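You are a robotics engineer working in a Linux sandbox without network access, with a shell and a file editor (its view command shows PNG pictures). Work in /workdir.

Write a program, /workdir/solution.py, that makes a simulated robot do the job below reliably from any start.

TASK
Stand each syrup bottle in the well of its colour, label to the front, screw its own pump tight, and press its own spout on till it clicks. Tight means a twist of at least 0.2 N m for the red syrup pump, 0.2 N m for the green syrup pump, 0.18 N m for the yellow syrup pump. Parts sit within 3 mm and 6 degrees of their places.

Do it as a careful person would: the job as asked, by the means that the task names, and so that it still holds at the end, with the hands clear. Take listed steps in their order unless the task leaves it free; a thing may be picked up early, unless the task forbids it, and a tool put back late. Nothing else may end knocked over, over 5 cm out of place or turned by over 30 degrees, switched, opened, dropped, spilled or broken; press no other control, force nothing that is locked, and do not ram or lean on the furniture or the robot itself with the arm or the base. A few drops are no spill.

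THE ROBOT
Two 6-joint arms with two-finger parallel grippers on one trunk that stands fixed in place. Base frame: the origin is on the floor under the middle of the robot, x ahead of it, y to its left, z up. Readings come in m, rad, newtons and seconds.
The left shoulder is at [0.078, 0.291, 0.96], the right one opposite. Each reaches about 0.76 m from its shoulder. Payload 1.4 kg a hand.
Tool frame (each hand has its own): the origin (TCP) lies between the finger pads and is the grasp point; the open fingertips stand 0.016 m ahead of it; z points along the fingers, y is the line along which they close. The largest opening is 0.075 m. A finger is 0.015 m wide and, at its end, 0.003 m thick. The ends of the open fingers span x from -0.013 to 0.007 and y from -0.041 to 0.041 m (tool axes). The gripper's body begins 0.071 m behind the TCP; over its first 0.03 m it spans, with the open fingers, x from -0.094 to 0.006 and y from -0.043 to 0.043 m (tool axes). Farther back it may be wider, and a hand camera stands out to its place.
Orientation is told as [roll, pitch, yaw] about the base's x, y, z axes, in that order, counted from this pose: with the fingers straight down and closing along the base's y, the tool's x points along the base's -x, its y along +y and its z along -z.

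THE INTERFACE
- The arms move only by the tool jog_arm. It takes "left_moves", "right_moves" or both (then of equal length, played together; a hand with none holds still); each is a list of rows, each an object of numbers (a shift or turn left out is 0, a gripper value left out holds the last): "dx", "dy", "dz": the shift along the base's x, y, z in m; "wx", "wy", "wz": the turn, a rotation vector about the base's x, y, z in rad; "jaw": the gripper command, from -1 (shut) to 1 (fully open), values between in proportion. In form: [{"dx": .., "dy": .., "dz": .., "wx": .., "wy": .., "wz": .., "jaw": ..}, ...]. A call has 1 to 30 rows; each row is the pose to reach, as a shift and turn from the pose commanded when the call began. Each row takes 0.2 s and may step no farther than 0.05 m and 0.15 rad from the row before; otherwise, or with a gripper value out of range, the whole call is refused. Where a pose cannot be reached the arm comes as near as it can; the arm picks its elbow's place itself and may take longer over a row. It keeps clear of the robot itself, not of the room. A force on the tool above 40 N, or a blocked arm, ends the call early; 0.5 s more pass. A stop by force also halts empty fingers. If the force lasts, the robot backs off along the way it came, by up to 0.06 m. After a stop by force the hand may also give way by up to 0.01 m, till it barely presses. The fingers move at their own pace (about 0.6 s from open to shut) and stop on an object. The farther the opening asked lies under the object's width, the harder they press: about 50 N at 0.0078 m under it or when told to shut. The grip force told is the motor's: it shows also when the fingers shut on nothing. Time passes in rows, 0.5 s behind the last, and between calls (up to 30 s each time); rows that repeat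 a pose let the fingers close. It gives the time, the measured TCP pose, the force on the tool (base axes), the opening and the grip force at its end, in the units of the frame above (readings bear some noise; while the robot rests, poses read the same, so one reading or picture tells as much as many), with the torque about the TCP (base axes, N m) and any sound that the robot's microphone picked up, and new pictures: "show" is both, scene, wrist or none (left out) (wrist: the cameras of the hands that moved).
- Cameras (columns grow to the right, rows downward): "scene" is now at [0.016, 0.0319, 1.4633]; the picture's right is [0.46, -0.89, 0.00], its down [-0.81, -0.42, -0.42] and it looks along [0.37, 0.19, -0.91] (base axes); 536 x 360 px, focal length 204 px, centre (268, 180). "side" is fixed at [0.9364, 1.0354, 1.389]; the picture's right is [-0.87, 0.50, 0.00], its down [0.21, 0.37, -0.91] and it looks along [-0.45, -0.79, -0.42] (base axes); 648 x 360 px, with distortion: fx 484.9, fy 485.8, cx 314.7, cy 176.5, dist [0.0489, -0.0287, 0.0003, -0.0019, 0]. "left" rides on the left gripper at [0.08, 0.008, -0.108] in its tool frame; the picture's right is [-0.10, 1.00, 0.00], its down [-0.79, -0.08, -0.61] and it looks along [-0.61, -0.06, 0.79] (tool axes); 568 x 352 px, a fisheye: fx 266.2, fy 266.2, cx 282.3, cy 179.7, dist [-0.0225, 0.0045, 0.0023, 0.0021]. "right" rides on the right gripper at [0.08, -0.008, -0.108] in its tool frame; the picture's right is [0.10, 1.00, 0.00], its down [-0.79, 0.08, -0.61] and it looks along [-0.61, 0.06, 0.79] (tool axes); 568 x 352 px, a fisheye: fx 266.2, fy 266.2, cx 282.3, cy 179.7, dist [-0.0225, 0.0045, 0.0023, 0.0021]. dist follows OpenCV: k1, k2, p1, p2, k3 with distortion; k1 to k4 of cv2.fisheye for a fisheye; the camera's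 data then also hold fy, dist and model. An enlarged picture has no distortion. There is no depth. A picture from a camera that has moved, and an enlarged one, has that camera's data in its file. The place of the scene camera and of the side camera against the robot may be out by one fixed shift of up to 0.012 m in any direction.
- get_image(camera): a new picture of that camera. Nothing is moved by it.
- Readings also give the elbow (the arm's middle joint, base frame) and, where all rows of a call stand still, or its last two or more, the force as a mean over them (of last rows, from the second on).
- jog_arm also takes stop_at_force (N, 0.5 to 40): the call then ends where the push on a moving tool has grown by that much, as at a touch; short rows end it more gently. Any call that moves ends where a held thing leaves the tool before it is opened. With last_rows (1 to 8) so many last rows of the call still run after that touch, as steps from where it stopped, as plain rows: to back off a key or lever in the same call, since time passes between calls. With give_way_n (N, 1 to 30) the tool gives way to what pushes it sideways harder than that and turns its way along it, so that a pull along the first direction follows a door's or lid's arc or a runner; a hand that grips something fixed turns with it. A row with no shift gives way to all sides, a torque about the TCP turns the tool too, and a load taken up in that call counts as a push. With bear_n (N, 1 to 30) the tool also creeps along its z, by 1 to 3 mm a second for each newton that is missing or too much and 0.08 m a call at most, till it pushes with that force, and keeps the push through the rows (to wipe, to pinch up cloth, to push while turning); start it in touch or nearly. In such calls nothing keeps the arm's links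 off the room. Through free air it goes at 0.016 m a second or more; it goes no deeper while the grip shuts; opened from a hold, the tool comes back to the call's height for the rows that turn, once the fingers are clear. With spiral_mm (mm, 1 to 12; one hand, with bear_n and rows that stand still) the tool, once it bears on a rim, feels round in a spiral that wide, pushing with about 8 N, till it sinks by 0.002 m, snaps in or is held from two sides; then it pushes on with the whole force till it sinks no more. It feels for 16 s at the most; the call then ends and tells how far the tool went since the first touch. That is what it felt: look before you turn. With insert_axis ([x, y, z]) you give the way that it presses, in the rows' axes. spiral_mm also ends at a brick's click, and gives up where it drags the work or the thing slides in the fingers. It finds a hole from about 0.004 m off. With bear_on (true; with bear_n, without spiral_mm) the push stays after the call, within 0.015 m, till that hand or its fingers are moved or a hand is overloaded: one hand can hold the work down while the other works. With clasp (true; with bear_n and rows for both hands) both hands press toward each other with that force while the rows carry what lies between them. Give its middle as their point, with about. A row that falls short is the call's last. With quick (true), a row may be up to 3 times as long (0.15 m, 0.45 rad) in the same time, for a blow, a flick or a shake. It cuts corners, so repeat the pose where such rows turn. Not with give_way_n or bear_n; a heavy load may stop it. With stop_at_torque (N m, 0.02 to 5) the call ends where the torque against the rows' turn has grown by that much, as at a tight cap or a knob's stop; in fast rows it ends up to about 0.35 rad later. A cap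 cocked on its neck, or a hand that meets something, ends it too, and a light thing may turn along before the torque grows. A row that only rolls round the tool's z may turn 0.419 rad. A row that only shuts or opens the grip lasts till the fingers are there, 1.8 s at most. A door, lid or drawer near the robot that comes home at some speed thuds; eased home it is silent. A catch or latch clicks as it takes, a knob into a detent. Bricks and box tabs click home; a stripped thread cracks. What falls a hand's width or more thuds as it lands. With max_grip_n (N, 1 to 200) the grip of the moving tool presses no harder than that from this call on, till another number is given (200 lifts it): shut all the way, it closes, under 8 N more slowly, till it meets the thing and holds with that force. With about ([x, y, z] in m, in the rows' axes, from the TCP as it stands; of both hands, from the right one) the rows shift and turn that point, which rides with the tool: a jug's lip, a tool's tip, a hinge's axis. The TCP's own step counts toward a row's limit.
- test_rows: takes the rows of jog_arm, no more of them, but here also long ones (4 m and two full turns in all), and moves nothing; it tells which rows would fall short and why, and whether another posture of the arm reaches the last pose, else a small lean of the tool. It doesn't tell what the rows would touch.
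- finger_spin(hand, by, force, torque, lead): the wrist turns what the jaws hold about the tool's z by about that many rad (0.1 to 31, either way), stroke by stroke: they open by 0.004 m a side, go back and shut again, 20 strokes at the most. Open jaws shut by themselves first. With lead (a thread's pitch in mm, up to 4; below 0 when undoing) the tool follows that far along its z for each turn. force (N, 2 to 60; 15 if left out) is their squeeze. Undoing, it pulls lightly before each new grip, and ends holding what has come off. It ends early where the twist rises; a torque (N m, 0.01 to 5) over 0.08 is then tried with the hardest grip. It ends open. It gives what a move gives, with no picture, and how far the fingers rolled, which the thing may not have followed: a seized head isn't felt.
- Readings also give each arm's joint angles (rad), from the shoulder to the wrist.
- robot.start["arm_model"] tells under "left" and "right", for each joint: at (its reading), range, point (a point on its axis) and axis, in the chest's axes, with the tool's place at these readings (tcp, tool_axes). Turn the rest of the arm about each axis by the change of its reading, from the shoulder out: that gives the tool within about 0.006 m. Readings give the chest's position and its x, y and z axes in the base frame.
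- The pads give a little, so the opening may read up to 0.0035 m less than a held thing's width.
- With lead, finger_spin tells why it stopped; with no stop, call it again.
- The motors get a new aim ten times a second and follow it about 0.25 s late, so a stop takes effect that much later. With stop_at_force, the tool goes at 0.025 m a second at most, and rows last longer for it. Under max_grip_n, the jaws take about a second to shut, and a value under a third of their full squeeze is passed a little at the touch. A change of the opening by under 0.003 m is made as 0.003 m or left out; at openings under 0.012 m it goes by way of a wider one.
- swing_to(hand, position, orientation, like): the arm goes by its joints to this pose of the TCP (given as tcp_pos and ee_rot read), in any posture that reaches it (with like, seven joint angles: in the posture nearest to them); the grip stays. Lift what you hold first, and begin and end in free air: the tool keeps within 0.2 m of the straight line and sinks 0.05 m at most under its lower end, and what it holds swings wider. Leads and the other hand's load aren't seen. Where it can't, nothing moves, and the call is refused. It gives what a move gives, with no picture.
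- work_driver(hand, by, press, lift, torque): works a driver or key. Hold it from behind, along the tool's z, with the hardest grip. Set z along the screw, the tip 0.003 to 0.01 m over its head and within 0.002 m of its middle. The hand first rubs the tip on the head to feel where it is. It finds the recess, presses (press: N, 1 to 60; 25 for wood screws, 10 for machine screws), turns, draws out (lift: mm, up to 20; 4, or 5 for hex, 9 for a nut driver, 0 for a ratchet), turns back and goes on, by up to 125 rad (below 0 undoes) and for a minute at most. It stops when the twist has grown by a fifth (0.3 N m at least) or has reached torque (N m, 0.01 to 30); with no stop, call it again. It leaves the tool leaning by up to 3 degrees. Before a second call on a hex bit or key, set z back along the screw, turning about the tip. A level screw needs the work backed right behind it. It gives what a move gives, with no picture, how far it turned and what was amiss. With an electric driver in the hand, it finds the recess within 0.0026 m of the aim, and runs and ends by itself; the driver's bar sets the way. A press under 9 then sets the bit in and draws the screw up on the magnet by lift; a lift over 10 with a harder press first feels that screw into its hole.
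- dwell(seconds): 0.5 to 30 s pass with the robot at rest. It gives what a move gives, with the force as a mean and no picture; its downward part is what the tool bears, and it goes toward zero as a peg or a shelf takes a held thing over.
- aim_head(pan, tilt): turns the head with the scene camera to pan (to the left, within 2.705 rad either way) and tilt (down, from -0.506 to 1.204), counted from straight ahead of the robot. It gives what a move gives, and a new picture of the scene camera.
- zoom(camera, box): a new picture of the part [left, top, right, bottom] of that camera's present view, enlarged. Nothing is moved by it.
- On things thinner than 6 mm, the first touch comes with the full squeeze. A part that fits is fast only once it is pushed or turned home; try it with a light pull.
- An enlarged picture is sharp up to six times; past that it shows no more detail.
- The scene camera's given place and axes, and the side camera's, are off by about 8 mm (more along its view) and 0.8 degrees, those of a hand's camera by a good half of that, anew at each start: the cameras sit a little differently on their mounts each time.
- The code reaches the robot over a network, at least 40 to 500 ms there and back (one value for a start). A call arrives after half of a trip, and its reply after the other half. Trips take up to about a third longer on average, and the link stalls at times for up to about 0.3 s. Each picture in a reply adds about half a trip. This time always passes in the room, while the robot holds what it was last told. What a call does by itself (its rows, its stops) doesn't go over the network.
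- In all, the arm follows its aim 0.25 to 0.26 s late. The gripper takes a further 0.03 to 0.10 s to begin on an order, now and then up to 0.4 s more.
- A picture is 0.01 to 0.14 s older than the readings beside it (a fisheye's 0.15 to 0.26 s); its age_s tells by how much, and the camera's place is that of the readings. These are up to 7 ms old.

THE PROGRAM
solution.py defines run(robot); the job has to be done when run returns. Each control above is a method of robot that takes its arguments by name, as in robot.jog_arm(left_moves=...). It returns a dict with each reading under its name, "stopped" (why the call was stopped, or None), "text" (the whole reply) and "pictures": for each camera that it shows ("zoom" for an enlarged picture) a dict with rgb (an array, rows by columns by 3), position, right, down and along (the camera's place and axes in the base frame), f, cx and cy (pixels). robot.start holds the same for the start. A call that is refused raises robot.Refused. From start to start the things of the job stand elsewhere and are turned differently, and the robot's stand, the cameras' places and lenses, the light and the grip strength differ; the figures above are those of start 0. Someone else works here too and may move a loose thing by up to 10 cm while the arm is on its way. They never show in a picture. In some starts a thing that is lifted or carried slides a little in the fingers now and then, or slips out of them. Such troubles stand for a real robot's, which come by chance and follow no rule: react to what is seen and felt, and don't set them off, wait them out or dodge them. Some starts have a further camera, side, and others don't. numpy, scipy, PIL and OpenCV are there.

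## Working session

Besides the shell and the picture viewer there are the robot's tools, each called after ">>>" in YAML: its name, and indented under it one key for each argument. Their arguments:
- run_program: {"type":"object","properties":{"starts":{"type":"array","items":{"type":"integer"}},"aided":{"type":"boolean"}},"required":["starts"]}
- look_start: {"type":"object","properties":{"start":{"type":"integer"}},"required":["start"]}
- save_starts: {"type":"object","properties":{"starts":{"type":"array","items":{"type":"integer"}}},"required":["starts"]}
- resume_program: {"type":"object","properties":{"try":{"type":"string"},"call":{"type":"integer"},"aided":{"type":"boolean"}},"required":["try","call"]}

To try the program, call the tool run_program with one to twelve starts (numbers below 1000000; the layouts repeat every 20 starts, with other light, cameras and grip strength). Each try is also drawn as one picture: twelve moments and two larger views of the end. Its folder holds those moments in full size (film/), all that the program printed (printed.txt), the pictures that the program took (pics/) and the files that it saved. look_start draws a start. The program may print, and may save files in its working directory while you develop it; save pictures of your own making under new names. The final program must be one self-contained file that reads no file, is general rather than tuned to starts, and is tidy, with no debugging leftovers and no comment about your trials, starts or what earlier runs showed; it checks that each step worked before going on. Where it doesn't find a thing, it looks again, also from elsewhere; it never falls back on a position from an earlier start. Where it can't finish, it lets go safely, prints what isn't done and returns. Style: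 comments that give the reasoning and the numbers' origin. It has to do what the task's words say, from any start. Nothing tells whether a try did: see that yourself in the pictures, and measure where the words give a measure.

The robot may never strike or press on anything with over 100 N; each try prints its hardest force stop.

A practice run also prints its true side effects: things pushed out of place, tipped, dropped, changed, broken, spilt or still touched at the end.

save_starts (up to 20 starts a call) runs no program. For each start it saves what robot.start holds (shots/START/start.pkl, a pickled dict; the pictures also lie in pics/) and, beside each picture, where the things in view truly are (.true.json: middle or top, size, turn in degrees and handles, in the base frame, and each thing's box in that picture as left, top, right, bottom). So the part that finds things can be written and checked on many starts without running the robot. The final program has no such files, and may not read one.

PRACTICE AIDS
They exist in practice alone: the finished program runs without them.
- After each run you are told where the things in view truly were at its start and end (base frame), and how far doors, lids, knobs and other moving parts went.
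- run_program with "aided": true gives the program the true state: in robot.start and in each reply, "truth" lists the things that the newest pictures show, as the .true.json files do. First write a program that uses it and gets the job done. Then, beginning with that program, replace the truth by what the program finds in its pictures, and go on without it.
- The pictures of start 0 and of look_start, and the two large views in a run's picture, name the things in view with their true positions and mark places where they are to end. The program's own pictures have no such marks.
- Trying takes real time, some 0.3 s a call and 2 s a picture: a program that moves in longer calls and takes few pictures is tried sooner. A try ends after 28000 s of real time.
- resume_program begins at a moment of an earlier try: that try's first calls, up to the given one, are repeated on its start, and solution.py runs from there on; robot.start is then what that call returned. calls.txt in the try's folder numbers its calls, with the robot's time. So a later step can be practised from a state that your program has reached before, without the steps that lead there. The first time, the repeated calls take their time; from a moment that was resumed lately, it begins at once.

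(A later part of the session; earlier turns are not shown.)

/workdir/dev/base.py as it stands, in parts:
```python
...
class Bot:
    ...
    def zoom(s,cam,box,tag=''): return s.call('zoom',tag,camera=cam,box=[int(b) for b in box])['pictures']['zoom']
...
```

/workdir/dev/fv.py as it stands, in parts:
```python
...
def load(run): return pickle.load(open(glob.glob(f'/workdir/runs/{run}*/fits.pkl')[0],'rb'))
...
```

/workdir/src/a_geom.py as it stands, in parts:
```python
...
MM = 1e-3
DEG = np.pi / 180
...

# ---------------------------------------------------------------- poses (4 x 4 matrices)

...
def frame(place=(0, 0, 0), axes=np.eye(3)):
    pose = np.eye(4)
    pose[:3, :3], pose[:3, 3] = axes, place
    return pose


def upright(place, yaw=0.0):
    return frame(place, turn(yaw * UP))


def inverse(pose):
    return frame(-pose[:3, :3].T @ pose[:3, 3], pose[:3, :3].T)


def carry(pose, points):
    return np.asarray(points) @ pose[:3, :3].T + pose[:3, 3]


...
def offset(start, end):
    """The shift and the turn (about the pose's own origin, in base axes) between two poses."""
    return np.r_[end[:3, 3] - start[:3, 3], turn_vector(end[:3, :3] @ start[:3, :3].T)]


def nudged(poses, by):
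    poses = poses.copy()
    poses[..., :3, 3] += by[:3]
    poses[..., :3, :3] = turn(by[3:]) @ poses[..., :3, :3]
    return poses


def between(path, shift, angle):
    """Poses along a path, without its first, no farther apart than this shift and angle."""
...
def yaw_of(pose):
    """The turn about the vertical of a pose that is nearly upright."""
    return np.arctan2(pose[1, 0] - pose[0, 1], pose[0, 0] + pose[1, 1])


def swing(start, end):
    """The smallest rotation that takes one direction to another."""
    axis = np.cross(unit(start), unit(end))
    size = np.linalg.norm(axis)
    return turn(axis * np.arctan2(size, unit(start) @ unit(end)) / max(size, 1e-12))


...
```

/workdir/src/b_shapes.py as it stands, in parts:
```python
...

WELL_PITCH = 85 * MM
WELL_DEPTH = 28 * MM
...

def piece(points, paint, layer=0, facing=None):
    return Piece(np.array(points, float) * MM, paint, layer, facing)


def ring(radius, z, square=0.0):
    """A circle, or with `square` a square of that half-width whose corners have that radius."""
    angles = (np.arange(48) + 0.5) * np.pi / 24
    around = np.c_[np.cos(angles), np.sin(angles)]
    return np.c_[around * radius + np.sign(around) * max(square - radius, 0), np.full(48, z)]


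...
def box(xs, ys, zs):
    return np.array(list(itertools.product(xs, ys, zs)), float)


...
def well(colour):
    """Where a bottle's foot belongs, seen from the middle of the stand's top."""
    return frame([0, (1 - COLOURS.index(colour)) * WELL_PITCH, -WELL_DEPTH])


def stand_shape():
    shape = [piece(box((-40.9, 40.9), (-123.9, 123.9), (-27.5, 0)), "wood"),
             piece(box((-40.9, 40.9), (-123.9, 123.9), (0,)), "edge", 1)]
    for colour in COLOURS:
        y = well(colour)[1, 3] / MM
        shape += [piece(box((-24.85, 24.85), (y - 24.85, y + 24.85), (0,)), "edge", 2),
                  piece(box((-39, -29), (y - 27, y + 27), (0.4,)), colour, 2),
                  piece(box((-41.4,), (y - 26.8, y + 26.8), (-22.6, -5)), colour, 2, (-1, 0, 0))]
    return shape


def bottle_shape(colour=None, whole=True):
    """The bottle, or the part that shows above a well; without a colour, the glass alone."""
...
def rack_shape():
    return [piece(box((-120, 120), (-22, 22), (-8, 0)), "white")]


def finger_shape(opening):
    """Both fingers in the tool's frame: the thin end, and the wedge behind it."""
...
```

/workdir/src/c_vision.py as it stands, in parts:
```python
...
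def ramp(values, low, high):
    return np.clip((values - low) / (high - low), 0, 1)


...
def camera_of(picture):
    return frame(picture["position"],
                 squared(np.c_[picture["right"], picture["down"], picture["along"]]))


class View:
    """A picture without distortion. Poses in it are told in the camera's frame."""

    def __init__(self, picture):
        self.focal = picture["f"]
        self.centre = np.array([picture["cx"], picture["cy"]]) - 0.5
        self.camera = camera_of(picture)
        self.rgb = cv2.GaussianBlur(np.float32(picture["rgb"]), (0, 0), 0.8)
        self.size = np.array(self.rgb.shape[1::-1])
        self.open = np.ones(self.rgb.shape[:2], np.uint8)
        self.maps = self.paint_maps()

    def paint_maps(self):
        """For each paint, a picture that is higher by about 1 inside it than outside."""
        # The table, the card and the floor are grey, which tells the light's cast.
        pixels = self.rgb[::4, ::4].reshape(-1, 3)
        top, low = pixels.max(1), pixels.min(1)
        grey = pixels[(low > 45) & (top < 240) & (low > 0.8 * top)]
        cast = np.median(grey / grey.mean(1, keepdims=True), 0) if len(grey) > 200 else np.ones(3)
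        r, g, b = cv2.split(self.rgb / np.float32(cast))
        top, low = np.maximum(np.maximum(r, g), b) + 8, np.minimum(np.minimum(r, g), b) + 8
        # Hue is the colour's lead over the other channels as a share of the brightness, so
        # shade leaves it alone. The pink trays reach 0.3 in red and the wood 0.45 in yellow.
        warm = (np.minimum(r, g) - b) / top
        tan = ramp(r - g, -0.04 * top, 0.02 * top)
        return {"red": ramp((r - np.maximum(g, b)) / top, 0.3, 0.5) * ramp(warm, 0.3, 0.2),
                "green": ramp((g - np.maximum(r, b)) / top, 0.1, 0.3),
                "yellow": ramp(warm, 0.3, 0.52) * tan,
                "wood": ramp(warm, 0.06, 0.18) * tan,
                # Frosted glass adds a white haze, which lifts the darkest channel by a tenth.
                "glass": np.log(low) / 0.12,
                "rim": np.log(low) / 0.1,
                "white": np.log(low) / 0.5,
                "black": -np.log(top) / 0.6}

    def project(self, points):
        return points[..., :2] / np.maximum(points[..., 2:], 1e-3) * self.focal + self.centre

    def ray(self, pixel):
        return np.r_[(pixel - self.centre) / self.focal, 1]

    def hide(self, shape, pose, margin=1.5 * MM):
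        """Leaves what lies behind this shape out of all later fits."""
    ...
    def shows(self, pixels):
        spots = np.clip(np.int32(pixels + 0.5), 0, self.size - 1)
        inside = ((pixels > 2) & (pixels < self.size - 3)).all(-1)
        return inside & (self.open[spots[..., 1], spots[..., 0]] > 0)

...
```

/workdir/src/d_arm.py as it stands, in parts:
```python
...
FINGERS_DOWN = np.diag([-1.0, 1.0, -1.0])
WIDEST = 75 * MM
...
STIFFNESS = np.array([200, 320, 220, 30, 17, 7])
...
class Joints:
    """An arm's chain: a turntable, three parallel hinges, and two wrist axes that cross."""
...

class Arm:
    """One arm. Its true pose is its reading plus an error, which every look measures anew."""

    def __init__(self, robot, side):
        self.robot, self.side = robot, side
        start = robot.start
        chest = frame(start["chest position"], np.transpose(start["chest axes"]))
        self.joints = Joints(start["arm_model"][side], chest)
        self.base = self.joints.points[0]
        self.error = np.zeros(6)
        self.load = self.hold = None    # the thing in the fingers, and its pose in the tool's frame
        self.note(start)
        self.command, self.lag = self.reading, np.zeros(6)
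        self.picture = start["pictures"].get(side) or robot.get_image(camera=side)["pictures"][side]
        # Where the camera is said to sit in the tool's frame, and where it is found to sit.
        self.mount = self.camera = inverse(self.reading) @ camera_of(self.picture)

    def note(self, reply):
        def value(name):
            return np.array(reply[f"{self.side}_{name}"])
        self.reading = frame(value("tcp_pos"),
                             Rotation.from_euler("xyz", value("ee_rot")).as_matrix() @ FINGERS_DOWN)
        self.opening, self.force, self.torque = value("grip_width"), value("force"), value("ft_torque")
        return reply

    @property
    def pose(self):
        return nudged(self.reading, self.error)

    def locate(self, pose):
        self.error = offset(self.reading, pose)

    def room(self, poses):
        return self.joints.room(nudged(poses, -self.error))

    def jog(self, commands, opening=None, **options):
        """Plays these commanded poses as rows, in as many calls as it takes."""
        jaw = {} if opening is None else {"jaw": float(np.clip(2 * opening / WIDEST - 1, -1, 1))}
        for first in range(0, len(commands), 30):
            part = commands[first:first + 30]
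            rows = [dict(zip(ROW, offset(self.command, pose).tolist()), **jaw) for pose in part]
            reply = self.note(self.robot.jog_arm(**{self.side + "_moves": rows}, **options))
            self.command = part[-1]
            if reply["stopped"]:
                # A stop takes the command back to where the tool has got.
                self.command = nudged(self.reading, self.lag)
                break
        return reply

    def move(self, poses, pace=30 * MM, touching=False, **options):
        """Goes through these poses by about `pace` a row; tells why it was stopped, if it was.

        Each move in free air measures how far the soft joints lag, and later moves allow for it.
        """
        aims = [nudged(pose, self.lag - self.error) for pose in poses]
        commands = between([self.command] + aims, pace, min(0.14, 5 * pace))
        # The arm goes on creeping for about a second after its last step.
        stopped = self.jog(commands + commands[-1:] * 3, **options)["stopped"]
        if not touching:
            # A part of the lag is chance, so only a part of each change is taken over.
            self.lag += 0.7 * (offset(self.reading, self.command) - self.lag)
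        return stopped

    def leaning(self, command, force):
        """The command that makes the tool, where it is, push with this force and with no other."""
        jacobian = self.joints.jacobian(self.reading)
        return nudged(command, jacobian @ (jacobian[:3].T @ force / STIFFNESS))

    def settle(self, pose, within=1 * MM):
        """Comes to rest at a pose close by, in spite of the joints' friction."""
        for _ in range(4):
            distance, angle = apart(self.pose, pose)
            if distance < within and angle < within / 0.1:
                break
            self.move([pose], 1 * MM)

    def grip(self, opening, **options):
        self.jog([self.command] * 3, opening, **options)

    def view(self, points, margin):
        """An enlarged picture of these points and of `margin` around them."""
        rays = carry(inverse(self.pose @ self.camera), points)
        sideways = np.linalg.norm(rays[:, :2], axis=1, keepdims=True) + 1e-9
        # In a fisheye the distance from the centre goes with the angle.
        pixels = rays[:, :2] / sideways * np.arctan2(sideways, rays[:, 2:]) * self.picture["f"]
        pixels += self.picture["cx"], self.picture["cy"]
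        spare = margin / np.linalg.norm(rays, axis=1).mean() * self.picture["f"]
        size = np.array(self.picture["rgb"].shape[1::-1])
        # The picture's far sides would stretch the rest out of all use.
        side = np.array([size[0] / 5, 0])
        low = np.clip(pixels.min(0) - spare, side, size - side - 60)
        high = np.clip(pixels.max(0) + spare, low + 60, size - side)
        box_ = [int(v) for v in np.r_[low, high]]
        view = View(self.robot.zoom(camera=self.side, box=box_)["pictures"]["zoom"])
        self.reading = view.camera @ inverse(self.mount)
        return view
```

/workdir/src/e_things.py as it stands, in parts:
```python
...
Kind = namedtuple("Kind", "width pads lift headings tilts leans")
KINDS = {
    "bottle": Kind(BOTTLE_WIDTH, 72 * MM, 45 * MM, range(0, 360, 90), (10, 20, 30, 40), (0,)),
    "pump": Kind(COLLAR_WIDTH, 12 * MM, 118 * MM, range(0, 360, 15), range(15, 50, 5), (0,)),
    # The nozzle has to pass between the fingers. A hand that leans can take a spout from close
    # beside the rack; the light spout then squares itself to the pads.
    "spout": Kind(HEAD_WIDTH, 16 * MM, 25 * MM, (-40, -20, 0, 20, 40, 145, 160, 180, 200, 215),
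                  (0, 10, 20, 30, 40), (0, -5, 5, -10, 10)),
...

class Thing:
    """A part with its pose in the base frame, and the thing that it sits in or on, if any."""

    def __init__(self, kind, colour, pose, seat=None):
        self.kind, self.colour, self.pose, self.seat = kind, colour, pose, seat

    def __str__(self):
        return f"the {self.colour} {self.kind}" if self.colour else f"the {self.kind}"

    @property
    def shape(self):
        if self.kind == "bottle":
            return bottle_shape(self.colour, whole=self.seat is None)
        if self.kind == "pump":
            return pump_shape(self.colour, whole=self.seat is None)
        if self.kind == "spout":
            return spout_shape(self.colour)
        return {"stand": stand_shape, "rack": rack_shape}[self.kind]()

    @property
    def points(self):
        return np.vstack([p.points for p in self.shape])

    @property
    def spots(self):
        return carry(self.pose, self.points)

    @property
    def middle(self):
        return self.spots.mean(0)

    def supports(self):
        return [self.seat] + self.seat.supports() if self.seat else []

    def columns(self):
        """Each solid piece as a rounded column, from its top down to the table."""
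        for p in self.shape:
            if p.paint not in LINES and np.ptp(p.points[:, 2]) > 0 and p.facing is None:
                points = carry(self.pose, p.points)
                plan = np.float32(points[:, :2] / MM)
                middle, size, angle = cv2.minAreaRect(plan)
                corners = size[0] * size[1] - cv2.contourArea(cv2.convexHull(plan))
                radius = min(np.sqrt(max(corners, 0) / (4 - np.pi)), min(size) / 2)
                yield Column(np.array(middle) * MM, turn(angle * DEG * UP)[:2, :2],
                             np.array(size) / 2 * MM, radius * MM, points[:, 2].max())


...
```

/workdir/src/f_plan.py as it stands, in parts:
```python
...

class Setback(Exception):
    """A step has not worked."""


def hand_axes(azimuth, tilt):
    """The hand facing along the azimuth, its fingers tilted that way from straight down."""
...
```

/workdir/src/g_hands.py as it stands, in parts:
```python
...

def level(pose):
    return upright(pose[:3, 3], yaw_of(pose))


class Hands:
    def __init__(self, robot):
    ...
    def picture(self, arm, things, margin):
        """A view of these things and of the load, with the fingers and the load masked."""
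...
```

View /workdir/tmp/a.png

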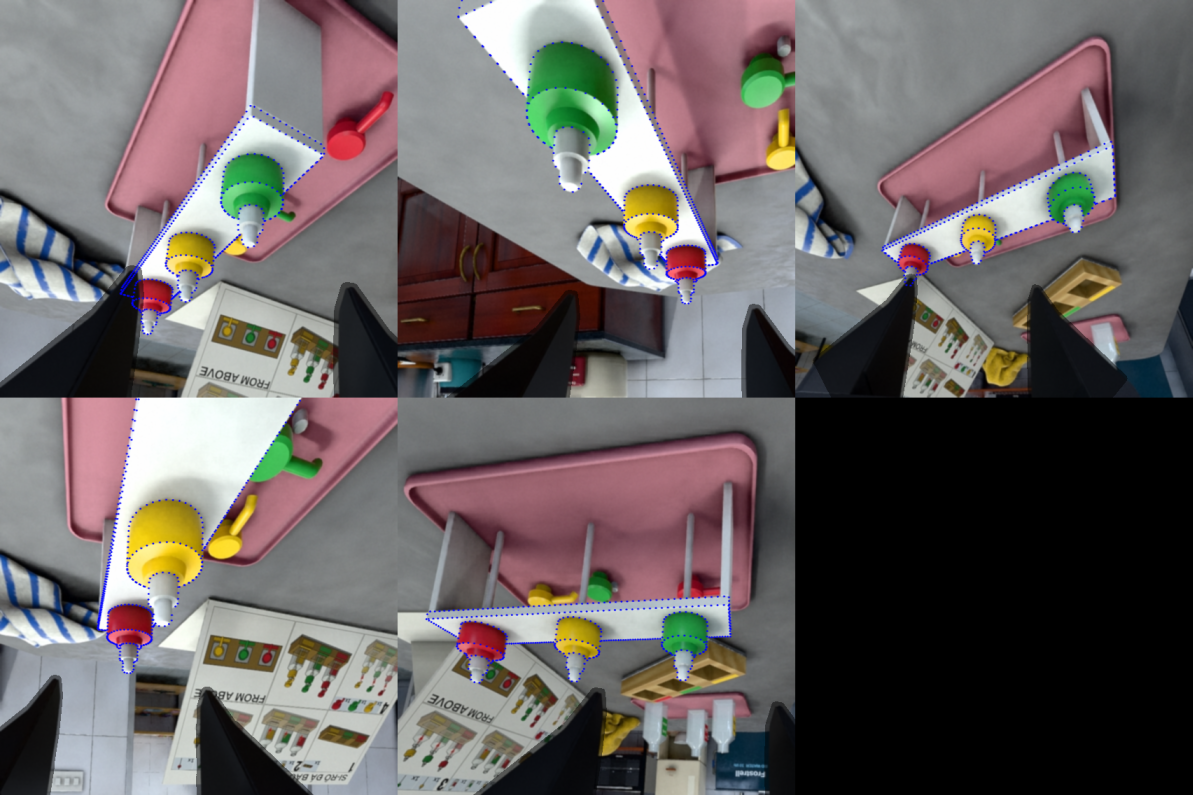

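```bash
cd /workdir; grep -E "^stroke" runs/018_start0/log.txt | cut -c1-130 | sed -n '1,6p;25,34p'; grep -E "^(left|right) " runs/018_start0/log.txt; grep "^off" runs/018_start0/log.txt | cut -c1-130; cat dev/x5.py | head -20; grep -v "^  #" runs/019_start0/log.txt | cut -c1-150 | head -20
```

```text
stroke 0 0.25 az 0.6 [ 1.27 -2.13  0.6 ] [ 0.9  2.7 -0.8] [ 0.02 -0.01  0.08] None []
stroke 0 0.25 az -34.3 [ 0.38 -4.74 -0.99] [ 1.8  0.4 -0.2] [-0.02 -0.01  0.06] None []
stroke 1 0.25 az 1.4 [ 1.29 -1.44 -1.37] [0.2 1.2 6.8] [-0.27  0.02  0.08] None []
stroke 1 0.25 az -33.8 [ 1.78 -4.55 -1.12] [-2.  -2.7  4.2] [-0.22  0.06  0.06] None []
stroke 2 0.25 az 1.2 [ 2.27 -0.01  0.51] [ 0.3 -1.5  2.1] [-0.01  0.07  0.06] None []
stroke 2 0.25 az -33.6 [ 3.72 -2.89  0.09] [-1.  -2.5  3.1] [-0.07  0.15  0.05] None []
stroke 12 0.25 az 1.3 [ 2.35 -0.2   0.24] [1.8 0.2 6. ] [-0.1   0.12  0.06] None []
stroke 12 0.25 az -33.7 [ 3.21 -3.08 -0.08] [-0.1 -0.1  2.9] [-0.12  0.13  0.05] None []
stroke 13 0.25 az 1.0 [ 0.95 -0.68  0.27] [1.4 1.5 7.8] [-0.16  0.18  0.06] None []
stroke 13 0.25 az -33.8 [ 2.1  -3.03 -0.04] [-0.7 -2.7  2.6] [-0.04  0.11  0.03] None []
stroke 14 0.25 az 1.1 [ 2.21 -0.2   0.15] [2.6 1.  5.7] [-0.09  0.15  0.  ] None []
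stroke 14 0.25 az -33.7 [ 2.9  -3.13  0.43] [-0.4 -2.   1.8] [-0.04  0.09  0.05] None []
stroke 15 0.25 az 1.3 [ 3.35 -0.46  0.85] [0.  0.3 1.8] [-0.04  0.11  0.04] None []
stroke 15 0.25 az -25.2 [ 4.17 -2.83  0.76] [1.2 1.2 3.5] [ 0.02  0.14 -0.08] stopped in row 7 (right hand): the torque grew by th
left 0 ......################################################..................
left 10 .......##############################################...................
left 20 ........############################################....................
left 30 .........##########################################.....................
left 40 ..........#######################################.......................
right 0 ......................######...................................######...
right 10 .........................#########################################......
right 20 ...........................#####################################........
right 30 ............................###################################.........
right 40 ............................###################################.........
off [-4.45  1.27 -2.19] [-1. -1.  0.]
off (13, -3.4, 6.5) [ 4.17  3.86 -0.2 ] [ 1.4 -0.6 -0.3] None
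off (6, -3.4, 12) [4.29 4.95 2.62] [-1.2  1.4 -0.3] None
off (0, 0, 18) [0.32 0.4  1.01] [-2.4  0.8 -0.9] None
off (0, 0, 31) [0.17 0.01 6.9 ] [-1.1  2.1  4.1] stopped in row 12 (l
off end [1.41 0.33 0.61] [ 1.04 -0.08  0.81] [-1.1  2.1  4.1]
off 35 [-0.04  0.59 39.77] [0.12 0.06 0.2 ] [-0.4  0.2 -0.8]
off 14 [ 1.62  0.52 17.82] [ 0.14 -0.05  0.2 ] [-0.1  0.4  0.1]
off 9 [0.84 1.19 9.2 ] [-0.24  0.09  0.19] [ 1.1 -0.3  0.6]
off 5 [-0.42 -0.21  5.1 ] [-0.1  -0.04  0.03] [-0.7  0.2  0.5]
off 2 [ 3.58 -1.01  3.54] [-0.15 -0.95  0.03] [0.5 0.6 5.4]
off -1 [ 5.07 -0.89  2.86] [-0.1  -1.24  0.06] [-0.7 -0.3  6.2]
off -4 [ 2.38 -0.33 -2.37] [ 0.11 -0.72  0.14] [-1.2 -0.4  3.6]
def experiment(robot):
    log(list(robot.start.keys()))
    try: open('/workdir/shots/0/start.pkl','rb'); log('readable')
    except Exception as e: log(e)
    arm=Arm.__new__(Arm); arm.robot=robot; arm.side='right'; arm.error=np.zeros(6); arm.lag=np.zeros(6); arm.note(robot.start); arm.command=arm.reading
    arm.grip(0,max_grip_n=45)
    C=arm.command; pad=carry(C,PAD); a0=azimuth_of(arm.reading)
    def hand(z): return frame(pad)@upright((0,0,0),-z*DEG)@frame(-pad)@C
    for z in list(range(2,30,2))+list(range(30,75,5)):
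        r=arm.jog([hand(z-1),hand(z)]+[hand(z)]*3)
        robot.get_image(camera='right')
        t=TRUTH
        log('z',z,'lag %.1f'%(z-(a0-azimuth_of(arm.reading))/DEG),arm.torque,r.get('right_mean force'),[t[n]['yaw'] for n in ('yellow syrup pump','yellow syrup bottle','syrup stand') if n in t],t['yellow syrup pump']['centre'],r['stopped'],[k for k in r if not k.startswith(('left','right','chest','head','time','text','pict','truth','stopped'))])
    log(r['text'])
['stopped', 'text', 'time_s', 'left_tcp_pos', 'left_ee_rot', 'left_force', 'left_mean force', 'left_ft_torque', 'left_grip_width', 'left_gripper_force
readable
z 2 lag 1.1 [-0.05  0.02  0.07] [2.38, 1.36, 3.18] [-32.0, -142.0, -140.0] [0.371, 0.076, 0.818] None []
z 4 lag 2.3 [-0.04  0.07  0.3 ] [0.35, -0.58, 0.99] [-32.0, -143.0, -140.0] [0.371, 0.076, 0.819] None []
z 6 lag 3.6 [-0.1   0.13  0.53] [1.02, -0.55, 1.04] [-33.0, -143.0, -140.0] [0.371, 0.076, 0.819] None []
z 8 lag 4.9 [-0.01  0.19  0.83] [2.11, 0.22, 3.25] [-33.0, -144.0, -140.0] [0.371, 0.076, 0.819] None []
z 10 lag 6.1 [0.02 0.25 0.98] [3.0, 0.32, 3.2] [-33.0, -144.0, -140.0] [0.371, 0.076, 0.818] None []
z 12 lag 6.1 [0.03 0.06 0.91] [0.9, -0.72, 0.2] [-35.0, -145.0, -141.0] [0.369, 0.079, 0.819] None []
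z 14 lag 6.3 [0.03 0.09 0.98] [1.7, 0.09, 1.3] [-35.0, -145.0, -141.0] [0.369, 0.079, 0.818] None []
z 16 lag 5.8 [0.02 0.05 0.89] [1.9, 1.02, 1.47] [-35.0, -145.0, -141.0] [0.369, 0.079, 0.818] None []
z 18 lag 5.6 [0.04 0.01 0.88] [0.97, -0.32, 0.17] [-35.0, -145.0, -142.0] [0.369, 0.079, 0.818] None []
z 20 lag 5.8 [-0.02 -0.01  0.89] [2.1, 0.99, 2.34] [-35.0, -145.0, -142.0] [0.369, 0.079, 0.818] None []
z 22 lag 6.5 [-0.02  0.08  0.99] [2.59, 0.69, 3.05] [-35.0, -145.0, -142.0] [0.369, 0.079, 0.818] None []
z 24 lag 7.0 [0.02 0.05 1.08] [2.42, 0.96, 2.95] [-36.0, -146.0, -142.0] [0.369, 0.079, 0.818] None []
z 26 lag 6.9 [-0.08 -0.13  1.01] [1.17, 2.37, 1.9] [-37.0, -148.0, -144.0] [0.367, 0.083, 0.818] None []
z 28 lag 7.2 [-0.07 -0.08  1.06] [1.37, 2.35, 1.65] [-38.0, -149.0, -145.0] [0.367, 0.084, 0.818] None []
z 30 lag 6.0 [-0.11 -0.1   0.89] [-0.48, 2.48, -0.07] [-41.0, -152.0, -148.0] [0.365, 0.087, 0.819] None []
z 35 lag 6.2 [-0.2  -0.05  0.86] [1.74, 3.81, 0.23] [-46.0, -156.0, -153.0] [0.367, 0.087, 0.819] None []
z 40 lag 4.7 [-0.18 -0.02  0.72] [2.96, 3.82, 0.16] [-52.0, -163.0, -159.0] [0.37, 0.087, 0.819] None []
z 45 lag 5.0 [-0.16 -0.02  0.69] [2.04, 2.62, 0.22] [-57.0, -167.0, -164.0] [0.372, 0.087, 0.819] None []
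```

```bash
cd /workdir; cp -r src tmp/src_v1; python3 - <<'E'
# ---- geometry
p='src/a_geom.py'; s=open(p).read()
s=s.replace('''# ---------------------------------------------------------------- poses''','''class Setback(Exception):
    """A step has not worked."""


# ---------------------------------------------------------------- poses''')
s=s.replace('''def swing(start''','''def level(pose):
    return upright(pose[:3, 3], yaw_of(pose))


def swing(start''')
open(p,'w').write(s)

# ---- shapes
p='src/b_shapes.py'; s=open(p).read()
a=s.index("WELL_PITCH ="); b=s.index("def piece(")
s=s[:a]+'''TABLE = 0.730
TRAY = TABLE + 4 * MM           # a tray's floor
STAND_TOP = TABLE + 37 * MM
RACK_TOP = TABLE + 103 * MM
PITCH = 85 * MM                 # of the wells, and of the rack's holes
WELL_DEPTH = 28 * MM
BOTTLE_WIDTH = 48 * MM
BOTTLE_HEIGHT = 120 * MM
COLLAR_WIDTH = 33 * MM
TUBE_LENGTH = 95 * MM           # below the collar's lower edge, the pump's origin
PUMP_LOOSE = 114 * MM           # the pump's origin over the bottle's foot, on the thread's start
PUMP_TIGHT = 105 * MM           # and three turns later
STEM_TIP = 43.7 * MM            # over the pump's origin
SPOUT_HOME = 34 * MM
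HEAD_WIDTH = 28 * MM


'''+s[b:]
s=s.replace("* WELL_PITCH","* PITCH")
s=s.replace('''def stand_shape''','''def holes():
    """Where pumps hang, seen from the middle of the rack's top."""
    return [frame([k * PITCH, 0, 0]) for k in (-1, 0, 1)]


def stand_shape''')
s=s.replace('''    return [piece(box((-120, 120), (-22, 22), (-8, 0)), "white")]
''','''    shape = [piece(box((-118, 118), (-22, 22), (-6.3, 0)), "white", 1),
             piece(box((-118, 118), (-22, 22), (0,)), "edge", 2)]
    shape += [piece(carry(hole, ring(8.5, 0) * MM) / MM, "edge", 2) for hole in holes()]
    return shape + [piece(box((118 * end, 112 * end), (-22, 22), (-99, -6.3)), "white")
                    for end in (-1, 1)]
''')
open(p,'w').write(s)

# ---- vision
p='src/c_vision.py'; s=open(p).read()
s=s.replace('''        self.camera = camera_of(picture)
''','''        self.eye = camera_of(picture)
''')
s=s.replace('''                "wood": ramp''','''                "pink": ramp((r - g) / top, 0.08, 0.2) * ramp(warm, 0.1, 0.04),
                "grey": ramp(low / top, 0.75, 0.9),
                "wood": ramp''')
s=s.replace('''    def ray(self, pixel):
        return np.r_[(pixel - self.centre) / self.focal, 1]
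''','''    def pixels(self, spots):
        return self.project(carry(inverse(self.eye), spots))

    def spot(self, pixel, height):
        """The point of this height in the base frame that a pixel shows."""
        ray = self.eye[:3, :3] @ np.r_[(pixel - self.centre) / self.focal, 1]
        return self.eye[:3, 3] + ray * (height - self.eye[2, 3]) / min(ray[2], -1e-3)

    def blobs(self, paint):
        """The middle pixels of the patches of this paint."""
        patches = np.uint8(self.maps[paint] > 0.5) * self.open
        _, _, stats, middles = cv2.connectedComponentsWithStats(patches)
        return middles[1:][stats[1:, cv2.CC_STAT_AREA] >= 20]
''')
s=s.replace('"""A picture without distortion. Poses in it are told in the camera\'s frame."""','"""A picture without distortion, taken from `eye`. Shapes are posed in the camera\'s frame."""')
open(p,'w').write(s)

# ---- arm
p='src/d_arm.py'; s=open(p).read()
a=s.index("class Arm")
s=s[:a]+'''class Arm:
    """One arm. Its true pose is its reading plus an error, which every look measures anew."""

    def __init__(self, robot, side):
        self.robot, self.side = robot, side
        start = robot.start
        chest = frame(start["chest position"], np.transpose(start["chest axes"]))
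        self.joints = Joints(start["arm_model"][side], chest)
        self.base = self.joints.points[0]
        self.error = np.zeros(6)
        self.load = self.hold = None    # the thing in the fingers, and its pose in the tool's frame
        self.sounds = []
        self.note(start)
        self.command, self.lag = self.reading, np.zeros(6)
        self.picture = start["pictures"].get(side) or robot.get_image(camera=side)["pictures"][side]
        # Where the camera is said to sit in the tool's frame, and where it is found to sit.
        self.mount = self.camera = inverse(self.reading) @ camera_of(self.picture)

    def __str__(self):
        return f"the {self.side} arm"

    def note(self, reply):
        def value(name):
            return np.array(reply[f"{self.side}_{name}"])
        axes = Rotation.from_euler("xyz", value("ee_rot")).as_matrix() @ FINGERS_DOWN
        self.reading = frame(value("tcp_pos"), axes)
        self.opening = value("grip_width")
        self.force, self.torque = value("force"), value("ft_torque")
        self.sounds += [reply["heard"]] if reply.get("heard") else []

    @property
    def pose(self):
        return nudged(self.reading, self.error)

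    @property
    def load_pose(self):
        return self.pose @ self.hold

    @property
    def slack(self):
        """The command under which the tool would stay where it is without pushing on anything."""
        return nudged(self.reading, self.lag)

    def locate(self, pose):
        self.error = offset(self.reading, pose)

    def room(self, poses):
        return self.joints.room(nudged(poses, -self.error))

    def jog(self, commands, opening=None, **options):
        """Plays these commanded poses as rows; tells why it was stopped, if it was."""
        jaw = {} if opening is None else {"jaw": float(np.clip(2 * opening / WIDEST - 1, -1, 1))}
        for first in range(0, len(commands), 30):
            part = commands[first:first + 30]
            rows = [dict(zip(ROW, offset(self.command, pose).tolist()), **jaw) for pose in part]
            reply = self.robot.jog_arm(**{self.side + "_moves": rows}, **options)
            self.note(reply)
            stopped = reply["stopped"]
            # A stop takes the command back to where the tool has got.
            self.command = self.slack if stopped else part[-1]
            if self.load and (self.opening < KINDS[self.load.kind].width / 2
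                              or "left the tool" in (stopped or "")):
                thing, self.load = self.load, None
                thing.put(None)
                raise Setback(f"{thing} has slipped out of the fingers")
            if stopped:
                return stopped
        return None

    def follow(self, aims, pace, **options):
        """Commands these poses in turn, by about `pace` a row."""
        commands = between([self.command] + aims, pace, min(0.14, 5 * pace))
        # The arm goes on creeping for about a second after its last step.
        return self.jog(commands + commands[-1:] * 3, **options)

    def move(self, poses, pace=30 * MM, touching=False, **options):
        """Brings the tool through these true poses.

        Each move in free air measures how far the soft joints lag, and later moves allow for it.
        """
        if self.room(np.array(poses)).min() < -DEG:
            raise Setback(f"{self} does not reach far enough")
        stopped = self.follow([nudged(pose, self.lag - self.error) for pose in poses], pace, **options)
        if not touching:
            # A part of the lag is chance, so only a part of each change is taken over.
            self.lag += 0.7 * (offset(self.reading, self.command) - self.lag)
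            self.lag = np.clip(self.lag, -MOST_LAG, MOST_LAG)
        return stopped

    def shift(self, by, pace, **options):
        """Moves without a turn, which leaves the wrist's play where it is: the surest small move."""
        return self.follow([frame(by) @ self.command], pace, **options)

    def push(self, slack, force):
        """Pushes straight down with about this force, from the command that pushes with none.

        A command that only went down would also push forward, as the joints give unequally.
        """
        jacobian = self.joints.jacobian(self.reading)
        return self.follow([nudged(slack, jacobian @ (-force * jacobian[2] / STIFFNESS))], 1.5 * MM)

    def settle(self, pose, within):
        """Comes to rest at a pose close by, in spite of the joints' friction."""
        for _ in range(4):
            miss = pose[:3, 3] - self.pose[:3, 3]
            if np.linalg.norm(miss) < within:
                break
            self.shift(0.7 * miss, 1 * MM)

    def grip(self, opening, **options):
        self.jog([self.command] * 3, opening, **options)

    def view(self, points, margin):
        """An enlarged picture of these points and of `margin` around them, the fingers masked."""
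        rays = carry(inverse(self.pose @ self.camera), points)
        sideways = np.linalg.norm(rays[:, :2], axis=1, keepdims=True) + 1e-9
        # In a fisheye the distance from the centre goes with the angle.
        pixels = rays[:, :2] / sideways * np.arctan2(sideways, rays[:, 2:]) * self.picture["f"]
        pixels += self.picture["cx"], self.picture["cy"]
        spare = margin / np.linalg.norm(rays, axis=1).mean() * self.picture["f"]
        size = np.array(self.picture["rgb"].shape[1::-1])
        # The picture's far sides would stretch the rest out of all use.
        side = np.array([size[0] / 5, 0])
        low = np.clip(pixels.min(0) - spare, side, size - side - 60)
        high = np.clip(pixels.max(0) + spare, low + 60, size - side)
        view = enlarged(self.robot, self.side, low, high)
        self.reading = view.eye @ inverse(self.mount)
        view.eye = self.pose @ self.camera
        view.hide(finger_shape(self.opening), inverse(self.camera))
        return view
'''
s=s.replace('''ROW = (''','''MOST_LAG = np.repeat([15 * MM, 3 * DEG], 3)
ROW = (''')
open(p,'w').write(s)
s=open('src/c_vision.py').read()
s=s.rstrip()+'''


def enlarged(robot, camera, low, high):
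    return View(robot.zoom(camera=camera, box=[int(v) for v in (*low, *high)])["pictures"]["zoom"])
'''
open('src/c_vision.py','w').write(s)

# ---- things
p='src/e_things.py'; s=open(p).read()
a=s.index("class Thing"); b=s.index("    @property\n    def shape")
s=s[:a]+'''class Thing:
    """A part, the thing that it sits in or on, if any, and its pose, if that is known."""

    def __init__(self, kind, colour=None):
        self.kind, self.colour = kind, colour
        self.seat = self.local = None
        self.labelled = True    # whether the side of a bottle's label is known
        self.fast = False       # whether it is home: in its well, tight, or clicked

    def __str__(self):
        return f"the {self.colour} {self.kind}" if self.colour else f"the {self.kind}"

    def put(self, pose, seat=None):
        self.seat, self.local = seat, inverse(seat.pose) @ pose if seat else pose

    @property
    def known(self):
        return all(thing.local is not None for thing in [self] + self.supports())

    @property
    def pose(self):
        return self.seat.pose @ self.local if self.seat else self.local

'''+s[b:]
s=s.replace("bottle_shape(self.colour, whole","bottle_shape(self.colour if self.labelled else None, whole")
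s=s.replace('''    def columns(self):''','''    @property
    def base(self):
        return ([self] + self.supports())[-1]

    def columns(self):''')
s=s.replace('range(15, 50, 5)','range(15, 55, 5)').replace('Kind(HEAD_WIDTH, 16 * MM','Kind(HEAD_WIDTH, 17 * MM')
open(p,'w').write(s)
E
grep -n "lean_of\|BOTTLE_HEIGHT\|TUBE_LENGTH" src/*.py | head
```

```text
src/a_geom.py:109:def lean_of(pose):
src/b_shapes.py:19:BOTTLE_HEIGHT = 120 * MM
src/b_shapes.py:21:TUBE_LENGTH = 95 * MM           # below the collar's lower edge, the pump's origin
```

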